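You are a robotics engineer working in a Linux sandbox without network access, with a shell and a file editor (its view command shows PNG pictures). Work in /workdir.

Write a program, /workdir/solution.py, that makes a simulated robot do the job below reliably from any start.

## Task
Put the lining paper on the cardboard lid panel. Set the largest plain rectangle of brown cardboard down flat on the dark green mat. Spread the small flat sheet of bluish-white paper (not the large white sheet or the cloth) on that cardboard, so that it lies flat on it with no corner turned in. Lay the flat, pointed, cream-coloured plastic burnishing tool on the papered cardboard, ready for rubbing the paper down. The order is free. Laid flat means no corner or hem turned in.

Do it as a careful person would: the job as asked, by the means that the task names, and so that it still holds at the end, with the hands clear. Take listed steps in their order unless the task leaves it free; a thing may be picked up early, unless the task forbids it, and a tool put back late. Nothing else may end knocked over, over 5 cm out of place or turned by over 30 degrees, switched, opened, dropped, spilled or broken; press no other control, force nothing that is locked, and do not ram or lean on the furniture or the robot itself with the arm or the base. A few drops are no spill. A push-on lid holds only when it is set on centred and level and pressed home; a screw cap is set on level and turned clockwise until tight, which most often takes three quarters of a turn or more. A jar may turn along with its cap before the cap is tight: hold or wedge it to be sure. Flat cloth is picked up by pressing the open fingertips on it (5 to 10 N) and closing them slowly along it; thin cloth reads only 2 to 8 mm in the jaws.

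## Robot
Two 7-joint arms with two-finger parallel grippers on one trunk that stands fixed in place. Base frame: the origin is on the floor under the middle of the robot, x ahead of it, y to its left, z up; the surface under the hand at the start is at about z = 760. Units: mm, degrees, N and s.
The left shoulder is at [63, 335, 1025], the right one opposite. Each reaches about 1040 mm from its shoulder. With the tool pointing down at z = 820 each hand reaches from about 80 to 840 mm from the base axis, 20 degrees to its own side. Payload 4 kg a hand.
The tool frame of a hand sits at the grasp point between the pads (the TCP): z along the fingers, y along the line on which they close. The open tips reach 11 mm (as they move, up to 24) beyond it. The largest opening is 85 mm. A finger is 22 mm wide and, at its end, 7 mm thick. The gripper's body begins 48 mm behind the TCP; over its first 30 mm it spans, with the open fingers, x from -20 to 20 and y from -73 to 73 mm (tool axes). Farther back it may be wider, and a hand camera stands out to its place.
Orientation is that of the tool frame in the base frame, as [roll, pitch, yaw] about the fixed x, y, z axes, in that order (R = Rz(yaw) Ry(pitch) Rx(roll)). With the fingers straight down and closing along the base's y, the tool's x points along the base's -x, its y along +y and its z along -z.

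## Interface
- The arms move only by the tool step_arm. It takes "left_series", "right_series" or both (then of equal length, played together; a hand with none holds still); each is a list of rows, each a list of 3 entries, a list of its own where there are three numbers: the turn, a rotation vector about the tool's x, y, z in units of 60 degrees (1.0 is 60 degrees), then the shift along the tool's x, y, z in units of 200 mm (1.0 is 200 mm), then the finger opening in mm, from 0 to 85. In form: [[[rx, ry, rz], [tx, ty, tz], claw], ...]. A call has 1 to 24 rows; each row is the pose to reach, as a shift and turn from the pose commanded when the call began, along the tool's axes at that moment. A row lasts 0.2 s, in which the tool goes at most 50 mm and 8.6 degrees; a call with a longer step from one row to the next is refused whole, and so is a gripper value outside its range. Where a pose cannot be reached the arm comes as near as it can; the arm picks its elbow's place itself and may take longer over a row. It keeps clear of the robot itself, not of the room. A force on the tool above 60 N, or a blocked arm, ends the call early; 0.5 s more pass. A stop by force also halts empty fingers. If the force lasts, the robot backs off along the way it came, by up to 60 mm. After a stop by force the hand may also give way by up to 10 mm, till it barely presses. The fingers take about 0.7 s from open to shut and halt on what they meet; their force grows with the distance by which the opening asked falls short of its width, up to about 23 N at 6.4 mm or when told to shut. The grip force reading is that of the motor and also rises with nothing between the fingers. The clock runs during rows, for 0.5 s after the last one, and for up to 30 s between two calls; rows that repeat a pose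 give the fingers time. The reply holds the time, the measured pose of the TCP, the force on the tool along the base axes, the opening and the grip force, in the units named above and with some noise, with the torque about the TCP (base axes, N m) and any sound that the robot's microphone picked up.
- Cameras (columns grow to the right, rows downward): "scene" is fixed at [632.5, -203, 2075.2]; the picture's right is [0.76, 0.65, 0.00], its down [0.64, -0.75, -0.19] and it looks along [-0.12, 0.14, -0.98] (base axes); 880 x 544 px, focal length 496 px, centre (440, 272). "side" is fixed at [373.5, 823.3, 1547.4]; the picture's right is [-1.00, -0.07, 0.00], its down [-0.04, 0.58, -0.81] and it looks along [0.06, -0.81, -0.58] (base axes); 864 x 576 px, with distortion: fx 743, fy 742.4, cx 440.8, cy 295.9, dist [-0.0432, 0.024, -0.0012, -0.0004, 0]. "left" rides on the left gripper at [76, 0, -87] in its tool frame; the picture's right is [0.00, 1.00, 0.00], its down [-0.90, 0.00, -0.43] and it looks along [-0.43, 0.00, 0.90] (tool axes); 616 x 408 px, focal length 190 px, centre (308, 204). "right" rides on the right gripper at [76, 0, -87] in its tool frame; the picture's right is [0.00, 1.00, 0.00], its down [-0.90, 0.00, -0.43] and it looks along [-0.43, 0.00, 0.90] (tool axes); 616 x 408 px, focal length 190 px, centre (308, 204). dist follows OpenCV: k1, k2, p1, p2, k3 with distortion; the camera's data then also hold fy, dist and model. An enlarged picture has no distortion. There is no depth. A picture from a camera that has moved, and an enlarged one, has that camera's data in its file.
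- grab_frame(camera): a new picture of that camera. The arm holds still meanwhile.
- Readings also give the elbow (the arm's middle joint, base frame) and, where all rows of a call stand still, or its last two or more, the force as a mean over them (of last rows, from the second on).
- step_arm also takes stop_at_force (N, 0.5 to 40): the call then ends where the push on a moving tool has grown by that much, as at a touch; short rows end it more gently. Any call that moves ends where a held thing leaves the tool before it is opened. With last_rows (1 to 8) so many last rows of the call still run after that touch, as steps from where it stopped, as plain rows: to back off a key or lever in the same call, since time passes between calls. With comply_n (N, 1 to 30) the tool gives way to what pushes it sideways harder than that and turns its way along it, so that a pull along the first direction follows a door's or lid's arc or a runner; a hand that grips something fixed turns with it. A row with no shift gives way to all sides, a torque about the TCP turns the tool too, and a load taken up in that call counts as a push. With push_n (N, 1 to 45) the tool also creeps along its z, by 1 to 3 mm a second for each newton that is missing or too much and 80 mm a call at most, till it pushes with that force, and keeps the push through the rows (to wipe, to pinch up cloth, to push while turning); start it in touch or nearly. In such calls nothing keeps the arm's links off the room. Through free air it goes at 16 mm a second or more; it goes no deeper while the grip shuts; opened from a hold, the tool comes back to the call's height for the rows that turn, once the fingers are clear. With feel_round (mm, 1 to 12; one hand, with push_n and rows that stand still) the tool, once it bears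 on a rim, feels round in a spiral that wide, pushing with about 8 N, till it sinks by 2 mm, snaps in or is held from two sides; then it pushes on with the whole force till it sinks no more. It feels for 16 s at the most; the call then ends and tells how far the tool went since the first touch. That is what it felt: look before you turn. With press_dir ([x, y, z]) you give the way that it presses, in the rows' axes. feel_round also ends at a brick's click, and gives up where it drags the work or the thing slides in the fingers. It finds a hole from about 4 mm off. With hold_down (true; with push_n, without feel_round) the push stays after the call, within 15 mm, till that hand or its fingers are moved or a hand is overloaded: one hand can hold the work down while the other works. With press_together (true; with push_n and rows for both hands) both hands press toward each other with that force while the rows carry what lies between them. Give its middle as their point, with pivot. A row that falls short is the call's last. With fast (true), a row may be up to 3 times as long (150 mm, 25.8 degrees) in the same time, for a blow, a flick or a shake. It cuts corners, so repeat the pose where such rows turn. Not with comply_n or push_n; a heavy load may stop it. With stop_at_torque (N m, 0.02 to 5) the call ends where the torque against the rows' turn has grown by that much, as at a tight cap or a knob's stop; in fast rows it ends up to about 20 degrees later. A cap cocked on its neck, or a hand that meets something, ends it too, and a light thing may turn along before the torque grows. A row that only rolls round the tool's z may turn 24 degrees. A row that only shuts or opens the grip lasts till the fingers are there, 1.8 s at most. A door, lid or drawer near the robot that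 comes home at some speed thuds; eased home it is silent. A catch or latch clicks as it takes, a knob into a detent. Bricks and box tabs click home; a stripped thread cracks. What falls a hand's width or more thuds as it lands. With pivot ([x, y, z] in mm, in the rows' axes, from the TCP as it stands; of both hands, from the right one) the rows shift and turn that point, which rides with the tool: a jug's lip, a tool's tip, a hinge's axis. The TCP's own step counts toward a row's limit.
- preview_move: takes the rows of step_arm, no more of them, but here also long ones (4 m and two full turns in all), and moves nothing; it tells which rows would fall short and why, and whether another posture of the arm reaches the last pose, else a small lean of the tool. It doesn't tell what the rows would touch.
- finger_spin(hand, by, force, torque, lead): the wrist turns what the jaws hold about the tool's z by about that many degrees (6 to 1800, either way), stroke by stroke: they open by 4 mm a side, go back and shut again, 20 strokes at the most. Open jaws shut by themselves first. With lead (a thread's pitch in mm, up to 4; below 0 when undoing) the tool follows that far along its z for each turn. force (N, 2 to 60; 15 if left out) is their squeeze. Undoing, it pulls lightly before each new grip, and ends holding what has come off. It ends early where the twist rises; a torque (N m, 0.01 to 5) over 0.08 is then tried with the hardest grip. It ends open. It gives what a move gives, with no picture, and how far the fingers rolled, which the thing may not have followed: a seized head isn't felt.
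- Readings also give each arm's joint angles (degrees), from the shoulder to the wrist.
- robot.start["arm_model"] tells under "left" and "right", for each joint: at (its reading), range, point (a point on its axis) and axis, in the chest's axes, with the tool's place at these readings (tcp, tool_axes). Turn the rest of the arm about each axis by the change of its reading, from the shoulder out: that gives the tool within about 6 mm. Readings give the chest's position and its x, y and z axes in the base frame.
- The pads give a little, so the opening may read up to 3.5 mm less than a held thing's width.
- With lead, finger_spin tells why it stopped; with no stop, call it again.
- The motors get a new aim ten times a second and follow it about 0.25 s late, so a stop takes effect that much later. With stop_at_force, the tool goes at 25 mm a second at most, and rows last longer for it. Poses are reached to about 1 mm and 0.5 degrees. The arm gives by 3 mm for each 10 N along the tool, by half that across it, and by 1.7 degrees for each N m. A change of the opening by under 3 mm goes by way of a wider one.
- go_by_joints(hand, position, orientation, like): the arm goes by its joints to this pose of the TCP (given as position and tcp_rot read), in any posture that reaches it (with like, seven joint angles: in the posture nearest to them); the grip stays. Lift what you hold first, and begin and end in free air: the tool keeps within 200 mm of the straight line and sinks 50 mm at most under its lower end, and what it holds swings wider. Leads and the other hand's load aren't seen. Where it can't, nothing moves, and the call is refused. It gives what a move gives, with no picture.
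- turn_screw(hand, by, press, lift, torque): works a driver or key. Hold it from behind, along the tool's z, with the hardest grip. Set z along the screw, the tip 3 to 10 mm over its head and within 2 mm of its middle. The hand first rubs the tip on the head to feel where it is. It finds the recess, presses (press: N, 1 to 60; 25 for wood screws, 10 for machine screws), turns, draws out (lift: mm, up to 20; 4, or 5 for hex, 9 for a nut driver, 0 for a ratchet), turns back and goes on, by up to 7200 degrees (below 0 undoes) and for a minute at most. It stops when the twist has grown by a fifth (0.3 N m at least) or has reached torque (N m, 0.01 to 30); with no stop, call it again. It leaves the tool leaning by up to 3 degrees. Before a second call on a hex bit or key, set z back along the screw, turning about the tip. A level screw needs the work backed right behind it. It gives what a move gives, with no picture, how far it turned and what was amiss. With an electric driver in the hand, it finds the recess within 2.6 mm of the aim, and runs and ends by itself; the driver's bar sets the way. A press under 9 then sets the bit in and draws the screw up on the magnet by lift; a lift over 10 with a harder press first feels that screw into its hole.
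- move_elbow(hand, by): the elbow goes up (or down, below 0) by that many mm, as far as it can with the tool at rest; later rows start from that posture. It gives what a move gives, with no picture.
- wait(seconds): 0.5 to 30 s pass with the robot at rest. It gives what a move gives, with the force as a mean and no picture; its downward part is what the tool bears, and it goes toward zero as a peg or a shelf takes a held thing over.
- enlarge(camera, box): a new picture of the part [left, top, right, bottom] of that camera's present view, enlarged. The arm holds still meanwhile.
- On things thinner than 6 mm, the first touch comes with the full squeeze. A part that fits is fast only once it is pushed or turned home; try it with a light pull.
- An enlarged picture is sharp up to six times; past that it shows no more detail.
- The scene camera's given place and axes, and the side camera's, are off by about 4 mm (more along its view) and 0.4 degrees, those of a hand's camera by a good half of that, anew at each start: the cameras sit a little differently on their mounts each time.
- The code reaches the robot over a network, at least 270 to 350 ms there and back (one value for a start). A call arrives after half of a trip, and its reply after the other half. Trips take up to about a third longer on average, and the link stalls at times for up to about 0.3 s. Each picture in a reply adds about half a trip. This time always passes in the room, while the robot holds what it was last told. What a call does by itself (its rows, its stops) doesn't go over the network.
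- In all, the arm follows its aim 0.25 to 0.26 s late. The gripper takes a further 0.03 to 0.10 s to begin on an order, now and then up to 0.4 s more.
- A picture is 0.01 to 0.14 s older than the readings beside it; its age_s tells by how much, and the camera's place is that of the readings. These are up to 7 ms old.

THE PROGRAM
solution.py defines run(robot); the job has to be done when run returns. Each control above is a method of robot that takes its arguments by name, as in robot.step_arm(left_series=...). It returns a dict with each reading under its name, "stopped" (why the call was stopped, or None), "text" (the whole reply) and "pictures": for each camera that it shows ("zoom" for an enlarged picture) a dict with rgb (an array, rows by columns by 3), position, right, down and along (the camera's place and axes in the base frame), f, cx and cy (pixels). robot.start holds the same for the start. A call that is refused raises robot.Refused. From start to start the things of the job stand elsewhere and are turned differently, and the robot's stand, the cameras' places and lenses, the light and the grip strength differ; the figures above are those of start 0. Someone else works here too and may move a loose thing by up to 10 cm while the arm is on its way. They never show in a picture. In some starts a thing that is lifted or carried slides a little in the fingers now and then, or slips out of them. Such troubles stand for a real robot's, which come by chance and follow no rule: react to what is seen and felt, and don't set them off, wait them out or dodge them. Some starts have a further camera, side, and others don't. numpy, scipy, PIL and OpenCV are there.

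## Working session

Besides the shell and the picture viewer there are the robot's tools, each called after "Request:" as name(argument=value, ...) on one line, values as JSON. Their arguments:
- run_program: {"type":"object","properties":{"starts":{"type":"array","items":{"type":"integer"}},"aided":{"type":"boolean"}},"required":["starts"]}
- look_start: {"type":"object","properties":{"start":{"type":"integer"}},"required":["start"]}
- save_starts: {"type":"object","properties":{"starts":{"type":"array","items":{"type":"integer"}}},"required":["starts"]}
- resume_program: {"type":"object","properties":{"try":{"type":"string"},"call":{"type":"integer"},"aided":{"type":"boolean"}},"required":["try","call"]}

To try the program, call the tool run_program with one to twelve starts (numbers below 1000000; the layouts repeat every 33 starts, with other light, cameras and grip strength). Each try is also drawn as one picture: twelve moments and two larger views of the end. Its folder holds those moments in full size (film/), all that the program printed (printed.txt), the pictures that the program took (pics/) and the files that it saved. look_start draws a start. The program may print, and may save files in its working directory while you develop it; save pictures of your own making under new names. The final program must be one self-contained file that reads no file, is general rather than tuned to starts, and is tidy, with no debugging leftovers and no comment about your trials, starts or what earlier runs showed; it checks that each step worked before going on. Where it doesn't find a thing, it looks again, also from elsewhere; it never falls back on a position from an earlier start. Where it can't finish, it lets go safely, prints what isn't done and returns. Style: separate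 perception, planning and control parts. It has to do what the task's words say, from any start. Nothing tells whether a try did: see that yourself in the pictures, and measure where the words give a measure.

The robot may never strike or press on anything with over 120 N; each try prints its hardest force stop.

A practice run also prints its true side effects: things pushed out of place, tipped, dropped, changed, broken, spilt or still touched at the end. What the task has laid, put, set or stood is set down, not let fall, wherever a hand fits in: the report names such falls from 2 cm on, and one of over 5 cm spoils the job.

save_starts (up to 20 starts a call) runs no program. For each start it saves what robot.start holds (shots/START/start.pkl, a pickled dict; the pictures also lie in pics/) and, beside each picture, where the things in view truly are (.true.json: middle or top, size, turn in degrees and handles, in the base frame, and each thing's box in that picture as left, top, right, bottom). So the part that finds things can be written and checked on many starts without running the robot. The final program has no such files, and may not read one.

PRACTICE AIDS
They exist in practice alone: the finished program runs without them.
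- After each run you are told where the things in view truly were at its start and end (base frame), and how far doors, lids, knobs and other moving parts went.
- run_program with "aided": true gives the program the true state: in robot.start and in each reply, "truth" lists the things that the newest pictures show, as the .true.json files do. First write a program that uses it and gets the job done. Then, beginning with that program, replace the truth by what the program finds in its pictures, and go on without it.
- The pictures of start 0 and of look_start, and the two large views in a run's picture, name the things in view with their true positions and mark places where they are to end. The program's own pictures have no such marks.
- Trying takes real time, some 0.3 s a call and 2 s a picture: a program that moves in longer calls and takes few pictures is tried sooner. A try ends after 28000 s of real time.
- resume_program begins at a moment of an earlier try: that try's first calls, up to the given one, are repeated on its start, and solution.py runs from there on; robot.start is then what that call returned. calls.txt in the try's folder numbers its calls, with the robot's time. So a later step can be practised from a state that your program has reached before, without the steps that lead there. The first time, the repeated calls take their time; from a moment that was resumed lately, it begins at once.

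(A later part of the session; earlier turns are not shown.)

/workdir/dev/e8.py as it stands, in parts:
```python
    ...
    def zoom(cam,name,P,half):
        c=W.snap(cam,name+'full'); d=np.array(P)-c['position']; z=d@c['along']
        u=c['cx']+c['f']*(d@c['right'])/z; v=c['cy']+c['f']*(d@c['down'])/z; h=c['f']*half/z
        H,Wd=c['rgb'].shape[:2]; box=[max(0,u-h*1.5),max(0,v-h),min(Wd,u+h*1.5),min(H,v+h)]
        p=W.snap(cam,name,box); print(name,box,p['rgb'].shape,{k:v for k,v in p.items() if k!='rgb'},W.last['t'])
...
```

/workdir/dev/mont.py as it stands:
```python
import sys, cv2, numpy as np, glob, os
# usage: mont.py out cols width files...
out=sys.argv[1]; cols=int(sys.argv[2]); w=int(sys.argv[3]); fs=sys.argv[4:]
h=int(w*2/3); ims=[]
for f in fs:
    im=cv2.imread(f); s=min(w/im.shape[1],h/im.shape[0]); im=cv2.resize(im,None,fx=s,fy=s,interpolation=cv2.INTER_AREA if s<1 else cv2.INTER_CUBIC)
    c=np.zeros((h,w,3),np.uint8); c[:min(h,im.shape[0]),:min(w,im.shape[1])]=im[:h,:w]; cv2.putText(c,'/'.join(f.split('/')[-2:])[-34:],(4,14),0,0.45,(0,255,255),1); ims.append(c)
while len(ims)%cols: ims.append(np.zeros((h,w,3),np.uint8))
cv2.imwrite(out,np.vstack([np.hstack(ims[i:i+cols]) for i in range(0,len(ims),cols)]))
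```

Request:
run_program(starts=[132,133,134,135,136,137,138,139,140,141,158,161])

```text
start 132: the program ran to its end; ended at 236 s after 114 calls; force stops 0; side effects: none; picture: runs/025_start132/film.png
truly, at the start (base frame, mm): lid panel middle [469.0, 230.0, 909.0], turned 0.0 degrees; craft mat middle [779.0, -64.0, 764.0], turned -90.0 degrees; lining paper middle [460.0, -100.0, 760.0]; lid panel top [469.0, 230.0, 911.0], turned 0.0 degrees; burnisher middle [414.0, -480.0, 764.0], turned -77.0 degrees; keepsake box lid middle [497.0, 230.0, 888.0], turned to -0.0 degrees (shut 0.0, open 110.0); keepsake box middle [501.0, 230.0, 822.0], turned -90.0 degrees; keepsake box drawer middle [483.0, 230.0, 782.0], slid to -0.0 (shut 0.0, open 95.0)
truly, at the end (base frame, mm): lid panel middle [759.0, -105.0, 767.0], turned -91.0 degrees; craft mat middle [779.0, -64.0, 764.0], turned -90.0 degrees; lining paper middle [762.0, -107.0, 769.0]; lid panel top [759.0, -105.0, 768.0], turned -91.0 degrees; burnisher middle [766.0, -106.0, 773.0], turned 49.0 degrees; foam strip middle [614.0, -13.0, 761.0], turned 84.0 degrees; straightedge middle [696.0, -289.0, 761.0], turned 174.0 degrees; desk pad middle [807.0, -63.0, 768.0], turned -90.0 degrees; cardboard offcut middle [649.0, -359.0, 761.0], turned -90.0 degrees; glitter lid middle [871.0, -330.0, 829.0], turned -90.0 degrees; white paint cap middle [632.0, -429.0, 824.0], turned 130.0 degrees; trinket box middle [871.0, -325.0, 797.0], turned -90.0 degrees; lime paint cap middle [604.0, -427.0, 806.0], turned 140.0 degrees; paint bottle middle [632.0, -429.0, 793.0], turned 130.0 degrees; red lid middle [737.0, -444.0, 826.0], turned -90.0 degrees; paint bottle middle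 [604.0, -427.0, 784.0], turned 140.0 degrees
truly, parts that move: keepsake box lid turns from 0 (shut) to 110 (open) degrees: -0 at the start, -0 to -0 on the way, -0 at the end; keepsake box drawer slides from 0 (shut) to 95 (open) mm: -0 at the start, -0 to -0 on the way, 0 at the end; punch lever turns from 0 (shut) to 26 (open) degrees: -0 at the start, -0 to -0 on the way, -0 at the end
Done: the panel is on the mat, the paper on the panel and the burnisher on the paper.

start 133: the program ran to its end; ended at 247 s after 116 calls; force stops 0; side effects: none; picture: runs/025_start133/film.png
truly, at the start (base frame, mm): lid panel middle [519.0, 280.0, 909.0], turned 0.0 degrees; craft mat middle [829.0, -14.0, 764.0], turned -90.0 degrees; lining paper middle [510.0, -50.0, 760.0]; lid panel top [519.0, 280.0, 911.0], turned 0.0 degrees; burnisher middle [306.0, -232.0, 764.0], turned -68.0 degrees; keepsake box lid middle [547.0, 280.0, 888.0], turned to -0.0 degrees (shut 0.0, open 110.0)
truly, at the end (base frame, mm): lid panel middle [806.0, -57.0, 767.0], turned -91.0 degrees; craft mat middle [829.0, -14.0, 764.0], turned -90.0 degrees; lining paper middle [804.0, -61.0, 769.0]; lid panel top [806.0, -57.0, 768.0], turned -91.0 degrees; burnisher middle [811.0, -55.0, 773.0], turned 49.0 degrees; foam strip middle [664.0, 37.0, 761.0], turned 84.0 degrees; straightedge middle [746.0, -239.0, 761.0], turned 174.0 degrees; desk pad middle [857.0, -13.0, 768.0], turned -90.0 degrees; cardboard offcut middle [699.0, -309.0, 761.0], turned -90.0 degrees; glitter lid middle [921.0, -280.0, 829.0], turned -90.0 degrees; white paint cap middle [682.0, -379.0, 824.0], turned 130.0 degrees; lime paint cap middle [654.0, -377.0, 806.0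], turned 140.0 degrees; trinket box middle [921.0, -275.0, 797.0], turned -90.0 degrees; paint bottle middle [682.0, -379.0, 793.0], turned 130.0 degrees; red lid middle [787.0, -394.0, 826.0], turned -90.0 degrees; paint bottle middle [654.0, -377.0, 784.0], turned 140.0 degrees
truly, parts that move: keepsake box lid turns from 0 (shut) to 110 (open) degrees: -0 at the start, -0 to -0 on the way, -0 at the end; keepsake box drawer slides from 0 (shut) to 95 (open) mm: -0 at the start, -0 to -0 on the way, -0 at the end
Done: the panel is on the mat, the paper on the panel and the burnisher on the paper.

start 134: the program ran to its end; ended at 240 s after 114 calls; force stops 0; side effects: none; picture: runs/025_start134/film.png
truly, at the start (base frame, mm): lid panel middle [469.0, 230.0, 909.0], turned 0.0 degrees; craft mat middle [779.0, -64.0, 764.0], turned -90.0 degrees; lining paper middle [460.0, -100.0, 760.0]; lid panel top [469.0, 230.0, 911.0], turned 0.0 degrees; burnisher middle [384.0, -280.0, 764.0], turned 15.0 degrees; keepsake box lid middle [497.0, 230.0, 888.0], turned to -0.0 degrees (shut 0.0, open 110.0); keepsake box middle [501.0, 230.0, 822.0], turned -90.0 degrees; keepsake box drawer middle [483.0, 230.0, 782.0], slid to -0.0 (shut 0.0, open 95.0)
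truly, at the end (base frame, mm): lid panel middle [758.0, -104.0, 767.0], turned -90.0 degrees; craft mat middle [779.0, -64.0, 764.0], turned -90.0 degrees; lining paper middle [759.0, -104.0, 769.0]; lid panel top [758.0, -104.0, 768.0], turned -90.0 degrees; burnisher middle [758.0, -104.0, 773.0], turned -133.0 degrees; foam strip middle [614.0, -13.0, 761.0], turned 84.0 degrees; straightedge middle [696.0, -289.0, 761.0], turned 174.0 degrees; desk pad middle [807.0, -63.0, 768.0], turned -90.0 degrees; cardboard offcut middle [649.0, -359.0, 761.0], turned -90.0 degrees; glitter lid middle [871.0, -330.0, 829.0], turned -90.0 degrees; white paint cap middle [632.0, -429.0, 824.0], turned 130.0 degrees; trinket box middle [871.0, -325.0, 797.0], turned -90.0 degrees; lime paint cap middle [604.0, -427.0, 806.0], turned 140.0 degrees; paint bottle middle [632.0, -429.0, 793.0], turned 130.0 degrees; red lid middle [737.0, -444.0, 826.0], turned -90.0 degrees; paint bottle middle [604.0, -427.0, 784.0], turned 140.0 degrees
truly, parts that move: keepsake box lid turns from 0 (shut) to 110 (open) degrees: -0 at the start, -0 to -0 on the way, -0 at the end; keepsake box drawer slides from 0 (shut) to 95 (open) mm: -0 at the start, -0 to -0 on the way, 0 at the end; punch lever turns from 0 (shut) to 26 (open) degrees: -0 at the start, -0 to -0 on the way, -0 at the end
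Done: the panel is on the mat, the paper on the panel and the burnisher on the paper.

start 135: the program ran to its end; ended at 244 s after 116 calls; force stops 0; side effects: none; picture: runs/025_start135/film.png
truly, at the start (base frame, mm): lid panel middle [519.0, 280.0, 909.0], turned 0.0 degrees; craft mat middle [829.0, -14.0, 764.0], turned -90.0 degrees; lining paper middle [510.0, -50.0, 760.0]; lid panel top [519.0, 280.0, 911.0], turned 0.0 degrees; burnisher middle [381.0, -340.0, 764.0], turned -33.0 degrees; keepsake box lid middle [547.0, 280.0, 888.0], turned to -0.0 degrees (shut 0.0, open 110.0)
truly, at the end (base frame, mm): lid panel middle [808.0, -69.0, 767.0], turned -90.0 degrees; craft mat middle [829.0, -14.0, 764.0], turned -90.0 degrees; lining paper middle [812.0, -71.0, 769.0]; lid panel top [808.0, -69.0, 768.0], turned -90.0 degrees; burnisher middle [813.0, -75.0, 773.0], turned -131.0 degrees; straightedge middle [746.0, -239.0, 761.0], turned 174.0 degrees; foam strip middle [664.0, 37.0, 761.0], turned 84.0 degrees; desk pad middle [857.0, -13.0, 768.0], turned -90.0 degrees; cardboard offcut middle [699.0, -309.0, 761.0], turned -90.0 degrees; glitter lid middle [921.0, -280.0, 829.0], turned -90.0 degrees; white paint cap middle [682.0, -379.0, 824.0], turned 130.0 degrees; trinket box middle [921.0, -275.0, 797.0], turned -90.0 degrees; lime paint cap middle [654.0, -377.0, 806.0], turned 140.0 degrees; red lid middle [787.0, -394.0, 826.0], turned -90.0 degrees; paint bottle middle [682.0, -379.0, 793.0], turned 130.0 degrees; paint bottle middle [654.0, -377.0, 784.0], turned 140.0 degrees
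truly, parts that move: keepsake box lid turns from 0 (shut) to 110 (open) degrees: -0 at the start, -0 to -0 on the way, -0 at the end; keepsake box drawer slides from 0 (shut) to 95 (open) mm: -0 at the start, -0 to -0 on the way, 0 at the end
Done: the panel is on the mat, the paper on the panel and the burnisher on the paper.

start 136: the program ran to its end; ended at 252 s after 115 calls; force stops 0; side effects: none; picture: runs/025_start136/film.png
truly, at the start (base frame, mm): lid panel middle [519.0, 230.0, 909.0], turned 0.0 degrees; craft mat middle [829.0, -64.0, 764.0], turned -90.0 degrees; lining paper middle [510.0, -100.0, 760.0]; lid panel top [519.0, 230.0, 911.0], turned 0.0 degrees; burnisher middle [416.0, -385.0, 764.0], turned -146.0 degrees; keepsake box lid middle [547.0, 230.0, 888.0], turned to -0.0 degrees (shut 0.0, open 110.0); keepsake box middle [551.0, 230.0, 822.0], turned -90.0 degrees
truly, at the end (base frame, mm): lid panel middle [809.0, -120.0, 767.0], turned -91.0 degrees; craft mat middle [829.0, -64.0, 764.0], turned -90.0 degrees; lining paper middle [811.0, -124.0, 769.0]; lid panel top [809.0, -120.0, 768.0], turned -91.0 degrees; burnisher middle [814.0, -122.0, 773.0], turned 47.0 degrees; straightedge middle [746.0, -289.0, 761.0], turned 174.0 degrees; foam strip middle [664.0, -13.0, 761.0], turned 84.0 degrees; desk pad middle [857.0, -63.0, 768.0], turned -90.0 degrees; cardboard offcut middle [699.0, -359.0, 761.0], turned -90.0 degrees; glitter lid middle [921.0, -330.0, 829.0], turned -90.0 degrees; white paint cap middle [682.0, -429.0, 824.0], turned 130.0 degrees; lime paint cap middle [654.0, -427.0, 806.0], turned 140.0 degrees; trinket box middle [921.0, -325.0, 797.0], turned -90.0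 degrees; paint bottle middle [682.0, -429.0, 793.0], turned 130.0 degrees; red lid middle [787.0, -444.0, 826.0], turned -90.0 degrees; paint bottle middle [654.0, -427.0, 784.0], turned 140.0 degrees
truly, parts that move: keepsake box lid turns from 0 (shut) to 110 (open) degrees: -0 at the start, -0 to -0 on the way, -0 at the end; punch lever turns from 0 (shut) to 26 (open) degrees: -0 at the start, -0 to -0 on the way, -0 at the end; keepsake box drawer slides from 0 (shut) to 95 (open) mm: -0 at the start, -0 to -0 on the way, 0 at the end
Done: the panel is on the mat, the paper on the panel and the burnisher on the paper.

start 137: the program ran to its end; ended at 243 s after 117 calls; force stops 0; side effects: none; picture: runs/025_start137/film.png
truly, at the start (base frame, mm): lid panel middle [519.0, 230.0, 909.0], turned 0.0 degrees; craft mat middle [829.0, -64.0, 764.0], turned -90.0 degrees; lining paper middle [510.0, -100.0, 760.0]; lid panel top [519.0, 230.0, 911.0], turned 0.0 degrees; burnisher middle [326.0, -267.0, 764.0], turned -142.0 degrees; keepsake box lid middle [547.0, 230.0, 888.0], turned to -0.0 degrees (shut 0.0, open 110.0); keepsake box middle [551.0, 230.0, 822.0], turned -90.0 degrees; keepsake box drawer middle [533.0, 230.0, 782.0], slid to -0.0 (shut 0.0, open 95.0)
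truly, at the end (base frame, mm): lid panel middle [809.0, -115.0, 767.0], turned -90.0 degrees; craft mat middle [829.0, -64.0, 764.0], turned -90.0 degrees; lining paper middle [808.0, -115.0, 769.0]; lid panel top [809.0, -115.0, 768.0], turned -90.0 degrees; burnisher middle [812.0, -110.0, 773.0], turned 48.0 degrees; foam strip middle [664.0, -13.0, 761.0], turned 84.0 degrees; straightedge middle [746.0, -289.0, 761.0], turned 174.0 degrees; desk pad middle [857.0, -63.0, 768.0], turned -90.0 degrees; cardboard offcut middle [699.0, -359.0, 761.0], turned -90.0 degrees; glitter lid middle [921.0, -330.0, 829.0], turned -90.0 degrees; white paint cap middle [682.0, -429.0, 824.0], turned 130.0 degrees; lime paint cap middle [654.0, -427.0, 806.0], turned 140.0 degrees; trinket box middle [921.0, -325.0, 797.0], turned -90.0 degrees; paint bottle middle [682.0, -429.0, 793.0], turned 130.0 degrees; red lid middle [787.0, -444.0, 826.0], turned -90.0 degrees; paint bottle middle [654.0, -427.0, 784.0], turned 140.0 degrees
truly, parts that move: keepsake box lid turns from 0 (shut) to 110 (open) degrees: -0 at the start, -0 to -0 on the way, -0 at the end; keepsake box drawer slides from 0 (shut) to 95 (open) mm: -0 at the start, -0 to -0 on the way, 0 at the end; punch lever turns from 0 (shut) to 26 (open) degrees: -0 at the start, -0 to -0 on the way, -0 at the end
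Done: the panel is on the mat, the paper on the panel and the burnisher on the paper.

start 138: the program ran to its end; ended at 244 s after 116 calls; force stops 0; side effects: none; picture: runs/025_start138/film.png
truly, at the start (base frame, mm): lid panel middle [469.0, 280.0, 909.0], turned 0.0 degrees; craft mat middle [779.0, -14.0, 764.0], turned -90.0 degrees; lining paper middle [460.0, -50.0, 760.0]; lid panel top [469.0, 280.0, 911.0], turned 0.0 degrees; burnisher middle [361.0, -246.0, 764.0], turned -58.0 degrees; keepsake box lid middle [497.0, 280.0, 888.0], turned to -0.0 degrees (shut 0.0, open 110.0); keepsake box middle [501.0, 280.0, 822.0], turned -90.0 degrees; keepsake box drawer middle [483.0, 280.0, 782.0], slid to -0.0 (shut 0.0, open 95.0)
truly, at the end (base frame, mm): lid panel middle [755.0, -71.0, 767.0], turned -90.0 degrees; craft mat middle [779.0, -14.0, 764.0], turned -90.0 degrees; lining paper middle [753.0, -72.0, 769.0]; lid panel top [755.0, -71.0, 768.0], turned -90.0 degrees; burnisher middle [755.0, -69.0, 773.0], turned 49.0 degrees; straightedge middle [696.0, -239.0, 761.0], turned 174.0 degrees; foam strip middle [614.0, 37.0, 761.0], turned 84.0 degrees; desk pad middle [807.0, -13.0, 768.0], turned -90.0 degrees; cardboard offcut middle [649.0, -309.0, 761.0], turned -90.0 degrees; white paint cap middle [632.0, -379.0, 824.0], turned 130.0 degrees; glitter lid middle [871.0, -280.0, 829.0], turned -90.0 degrees; lime paint cap middle [604.0, -377.0, 806.0], turned 140.0 degrees; paint bottle middle [632.0, -379.0, 793.0], turned 130.0 degrees; trinket box middle [871.0, -275.0, 797.0], turned -90.0 degrees; red lid middle [737.0, -394.0, 826.0], turned -90.0 degrees; paint bottle middle [604.0, -377.0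, 784.0], turned 140.0 degrees
truly, parts that move: keepsake box lid turns from 0 (shut) to 110 (open) degrees: -0 at the start, -0 to -0 on the way, -0 at the end; keepsake box drawer slides from 0 (shut) to 95 (open) mm: -0 at the start, -0 to -0 on the way, -0 at the end
Done: the panel is on the mat, the paper on the panel and the burnisher on the paper.

start 139: the program ran to its end; ended at 280 s after 143 calls; force stops 0; side effects: none; picture: runs/025_start139/film.png
truly, at the start (base frame, mm): lid panel middle [469.0, 280.0, 909.0], turned 0.0 degrees; craft mat middle [779.0, -14.0, 764.0], turned -90.0 degrees; lining paper middle [460.0, -50.0, 760.0]; lid panel top [469.0, 280.0, 911.0], turned 0.0 degrees; burnisher middle [409.0, -198.0, 764.0], turned -76.0 degrees; keepsake box lid middle [497.0, 280.0, 888.0], turned to -0.0 degrees (shut 0.0, open 110.0); keepsake box middle [501.0, 280.0, 822.0], turned -90.0 degrees; keepsake box drawer middle [483.0, 280.0, 782.0], slid to -0.0 (shut 0.0, open 95.0); foam strip middle [614.0, 37.0, 761.0], turned 84.0 degrees
truly, at the end (base frame, mm): lid panel middle [762.0, -71.0, 767.0], turned -90.0 degrees; craft mat middle [779.0, -14.0, 764.0], turned -90.0 degrees; lining paper middle [760.0, -70.0, 769.0]; lid panel top [762.0, -71.0, 768.0], turned -90.0 degrees; burnisher middle [762.0, -69.0, 773.0], turned 50.0 degrees; straightedge middle [696.0, -239.0, 761.0], turned 174.0 degrees; foam strip middle [614.0, 37.0, 761.0], turned 84.0 degrees; desk pad middle [807.0, -13.0, 768.0], turned -90.0 degrees; cardboard offcut middle [649.0, -309.0, 761.0], turned -90.0 degrees; glitter lid middle [871.0, -280.0, 829.0], turned -90.0 degrees; white paint cap middle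 [632.0, -379.0, 824.0], turned 130.0 degrees; lime paint cap middle [604.0, -377.0, 806.0], turned 140.0 degrees; trinket box middle [871.0, -275.0, 797.0], turned -90.0 degrees; paint bottle middle [632.0, -379.0, 793.0], turned 130.0 degrees; red lid middle [737.0, -394.0, 826.0], turned -90.0 degrees; paint bottle middle [604.0, -377.0, 784.0], turned 140.0 degrees
truly, parts that move: keepsake box lid turns from 0 (shut) to 110 (open) degrees: -0 at the start, -0 to -0 on the way, -0 at the end; keepsake box drawer slides from 0 (shut) to 95 (open) mm: -0 at the start, -0 to -0 on the way, -0 at the end
Done: the panel is on the mat, the paper on the panel and the burnisher on the paper.

start 140: the program ran to its end; ended at 247 s after 117 calls; force stops 0; side effects: none; picture: runs/025_start140/film.png
truly, at the start (base frame, mm): lid panel middle [469.0, 180.0, 909.0], turned 0.0 degrees; craft mat middle [779.0, -114.0, 764.0], turned -90.0 degrees; lining paper middle [460.0, -150.0, 760.0]; lid panel top [469.0, 180.0, 911.0], turned 0.0 degrees; burnisher middle [292.0, -212.0, 764.0], turned 150.0 degrees; keepsake box lid middle [497.0, 180.0, 888.0], turned to -0.0 degrees (shut 0.0, open 110.0); keepsake box middle [501.0, 180.0, 822.0], turned -90.0 degrees; keepsake box drawer middle [483.0, 180.0, 782.0], slid to -0.0 (shut 0.0, open 95.0)
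truly, at the end (base frame, mm): lid panel middle [755.0, -157.0, 767.0], turned -91.0 degrees; craft mat middle [779.0, -114.0, 764.0], turned -90.0 degrees; lining paper middle [754.0, -159.0, 769.0]; lid panel top [755.0, -157.0, 768.0], turned -91.0 degrees; burnisher middle [755.0, -157.0, 773.0], turned 48.0 degrees; foam strip middle [614.0, -63.0, 761.0], turned 84.0 degrees; straightedge middle [696.0, -339.0, 761.0], turned 174.0 degrees; desk pad middle [807.0, -113.0, 768.0], turned -90.0 degrees; cardboard offcut middle [649.0, -409.0, 761.0], turned -90.0 degrees; glitter lid middle [871.0, -380.0, 829.0], turned -90.0 degrees; white paint cap middle [632.0, -479.0, 824.0], turned 130.0 degrees; lime paint cap middle [604.0, -477.0, 806.0], turned 140.0 degrees; trinket box middle [871.0, -375.0, 797.0], turned -90.0 degrees; paint bottle middle [632.0, -479.0, 793.0], turned 130.0 degrees; bow middle [489.0, -412.0, 765.0], turned -95.0 degrees; red lid middle [737.0, -494.0, 826.0], turned -90.0 degrees
truly, parts that move: keepsake box lid turns from 0 (shut) to 110 (open) degrees: -0 at the start, -0 to -0 on the way, -0 at the end; keepsake box drawer slides from 0 (shut) to 95 (open) mm: -0 at the start, -0 to -0 on the way, 0 at the end; punch lever turns from 0 (shut) to 26 (open) degrees: -0 at the start, -0 to -0 on the way, -0 at the end
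Done: the panel is on the mat, the paper on the panel and the burnisher on the paper.

start 141: the program ran to its end; ended at 271 s after 127 calls; force stops 0; side effects: none; picture: runs/025_start141/film.png
truly, at the start (base frame, mm): lid panel middle [469.0, 180.0, 909.0], turned 0.0 degrees; craft mat middle [779.0, -114.0, 764.0], turned -90.0 degrees; lining paper middle [460.0, -150.0, 760.0]; lid panel top [469.0, 180.0, 911.0], turned 0.0 degrees; burnisher middle [341.0, -305.0, 764.0], turned -162.0 degrees; keepsake box lid middle [497.0, 180.0, 888.0], turned to -0.0 degrees (shut 0.0, open 110.0); keepsake box middle [501.0, 180.0, 822.0], turned -90.0 degrees; keepsake box drawer middle [483.0, 180.0, 782.0], slid to -0.0 (shut 0.0, open 95.0)
truly, at the end (base frame, mm): lid panel middle [761.0, -149.0, 767.0], turned -90.0 degrees; craft mat middle [779.0, -114.0, 764.0], turned -90.0 degrees; lining paper middle [766.0, -148.0, 769.0]; lid panel top [761.0, -149.0, 768.0], turned -90.0 degrees; burnisher middle [771.0, -143.0, 773.0], turned 49.0 degrees; foam strip middle [614.0, -63.0, 761.0], turned 84.0 degrees; desk pad middle [807.0, -113.0, 768.0], turned -90.0 degrees; straightedge middle [696.0, -339.0, 761.0], turned 174.0 degrees; glitter lid middle [871.0, -380.0, 829.0], turned -90.0 degrees; cardboard offcut middle [649.0, -409.0, 761.0], turned -90.0 degrees; trinket box middle [871.0, -375.0, 797.0], turned -90.0 degrees; white paint cap middle [632.0, -479.0, 824.0], turned 130.0 degrees; lime paint cap middle [604.0, -477.0, 806.0], turned 140.0 degrees; paint bottle middle [632.0, -479.0, 793.0], turned 130.0 degrees; red lid middle [737.0, -494.0, 826.0], turned -90.0 degrees; paint bottle middle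 [604.0, -477.0, 784.0], turned 140.0 degrees
truly, parts that move: keepsake box lid turns from 0 (shut) to 110 (open) degrees: -0 at the start, -0 to -0 on the way, -0 at the end; keepsake box drawer slides from 0 (shut) to 95 (open) mm: -0 at the start, -0 to -0 on the way, -0 at the end; punch lever turns from 0 (shut) to 26 (open) degrees: -0 at the start, -0 to -0 on the way, -0 at the end
Done: the panel is on the mat, the paper on the panel and the burnisher on the paper.

start 158: the program ran to its end; ended at 292 s after 143 calls; force stops 0; side effects: none; picture: runs/025_start158/film.png
truly, at the start (base frame, mm): lid panel middle [469.0, 230.0, 909.0], turned 0.0 degrees; craft mat middle [779.0, -64.0, 764.0], turned -90.0 degrees; lining paper middle [461.0, -100.0, 760.0]; lid panel top [469.0, 230.0, 911.0], turned 0.0 degrees; burnisher middle [407.0, -178.0, 765.0], turned 179.0 degrees; keepsake box lid middle [497.0, 230.0, 888.0], turned to -0.0 degrees (shut 0.0, open 110.0); keepsake box middle [501.0, 230.0, 822.0], turned -90.0 degrees; keepsake box drawer middle [483.0, 230.0, 782.0], slid to -0.0 (shut 0.0, open 95.0)
truly, at the end (base frame, mm): lid panel middle [754.0, -123.0, 767.0], turned -90.0 degrees; craft mat middle [779.0, -64.0, 764.0], turned -90.0 degrees; lining paper middle [753.0, -125.0, 769.0]; lid panel top [754.0, -123.0, 768.0], turned -90.0 degrees; burnisher middle [757.0, -119.0, 773.0], turned 47.0 degrees; straightedge middle [696.0, -289.0, 761.0], turned 174.0 degrees; foam strip middle [614.0, -13.0, 761.0], turned 84.0 degrees; desk pad middle [807.0, -63.0, 768.0], turned -90.0 degrees; cardboard offcut middle [649.0, -359.0, 761.0], turned -90.0 degrees; glitter lid middle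 [871.0, -330.0, 829.0], turned -90.0 degrees; white paint cap middle [632.0, -429.0, 824.0], turned 130.0 degrees; lime paint cap middle [604.0, -427.0, 806.0], turned 140.0 degrees; trinket box middle [871.0, -325.0, 797.0], turned -90.0 degrees; paint bottle middle [632.0, -429.0, 793.0], turned 130.0 degrees; red lid middle [737.0, -444.0, 826.0], turned -90.0 degrees; paint bottle middle [604.0, -427.0, 784.0], turned 140.0 degrees
truly, parts that move: keepsake box lid turns from 0 (shut) to 110 (open) degrees: -0 at the start, -0 to -0 on the way, -0 at the end; keepsake box drawer slides from 0 (shut) to 95 (open) mm: -0 at the start, -0 to -0 on the way, 0 at the end; punch lever turns from 0 (shut) to 26 (open) degrees: -0 at the start, -0 to -0 on the way, -0 at the end
Done: the panel is on the mat, the paper on the panel and the burnisher on the paper.

start 161: the program ran to its end; ended at 291 s after 142 calls; force stops 0; side effects: none; picture: runs/025_start161/film.png
truly, at the start (base frame, mm): lid panel middle [469.0, 230.0, 909.0], turned 0.0 degrees; craft mat middle [779.0, -64.0, 764.0], turned -90.0 degrees; lining paper middle [460.0, -100.0, 760.0]; lid panel top [469.0, 230.0, 911.0], turned 0.0 degrees; burnisher middle [306.0, -157.0, 764.0], turned 51.0 degrees; keepsake box lid middle [497.0, 230.0, 888.0], turned to -0.0 degrees (shut 0.0, open 110.0); keepsake box middle [501.0, 230.0, 822.0], turned -90.0 degrees; keepsake box drawer middle [483.0, 230.0, 782.0], slid to -0.0 (shut 0.0, open 95.0)
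truly, at the end (base frame, mm): lid panel middle [753.0, -107.0, 767.0], turned -91.0 degrees; craft mat middle [779.0, -64.0, 764.0], turned -90.0 degrees; lining paper middle [756.0, -110.0, 769.0]; lid panel top [753.0, -107.0, 768.0], turned -91.0 degrees; burnisher middle [751.0, -117.0, 773.0], turned -132.0 degrees; foam strip middle [614.0, -13.0, 761.0], turned 84.0 degrees; straightedge middle [696.0, -289.0, 761.0], turned 174.0 degrees; desk pad middle [807.0, -63.0, 768.0], turned -90.0 degrees; cardboard offcut middle [649.0, -359.0, 761.0], turned -90.0 degrees; glitter lid middle [871.0, -330.0, 829.0], turned -90.0 degrees; white paint cap middle [632.0, -429.0, 824.0], turned 130.0 degrees; lime paint cap middle [604.0, -427.0, 806.0], turned 140.0 degrees; trinket box middle [871.0, -325.0, 797.0], turned -90.0 degrees; paint bottle middle [632.0, -429.0, 793.0], turned 130.0 degrees; red lid middle [737.0, -444.0, 826.0], turned -90.0 degrees; paint bottle middle [604.0, -427.0, 784.0], turned 140.0 degrees
truly, parts that move: keepsake box lid turns from 0 (shut) to 110 (open) degrees: -0 at the start, -0 to -0 on the way, -0 at the end; keepsake box drawer slides from 0 (shut) to 95 (open) mm: -0 at the start, -0 to -0 on the way, 0 at the end; punch lever turns from 0 (shut) to 26 (open) degrees: -0 at the start, -0 to -0 on the way, -0 at the end
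Done: the panel is on the mat, the paper on the panel and the burnisher on the paper.
```

```bash
cd /workdir; cat > dev/ends.sh <<'E'
#!/bin/bash
cd /workdir; F=""; for d in runs/$1_start*; do F="$F $(ls $d/pics/*zoom.png | tail -3 | head -1)"; done; python3 dev/mont.py /tmp/m.png 4 380 $F
E
chmod +x dev/ends.sh; dev/ends.sh 025
```

```text
(no output)
```

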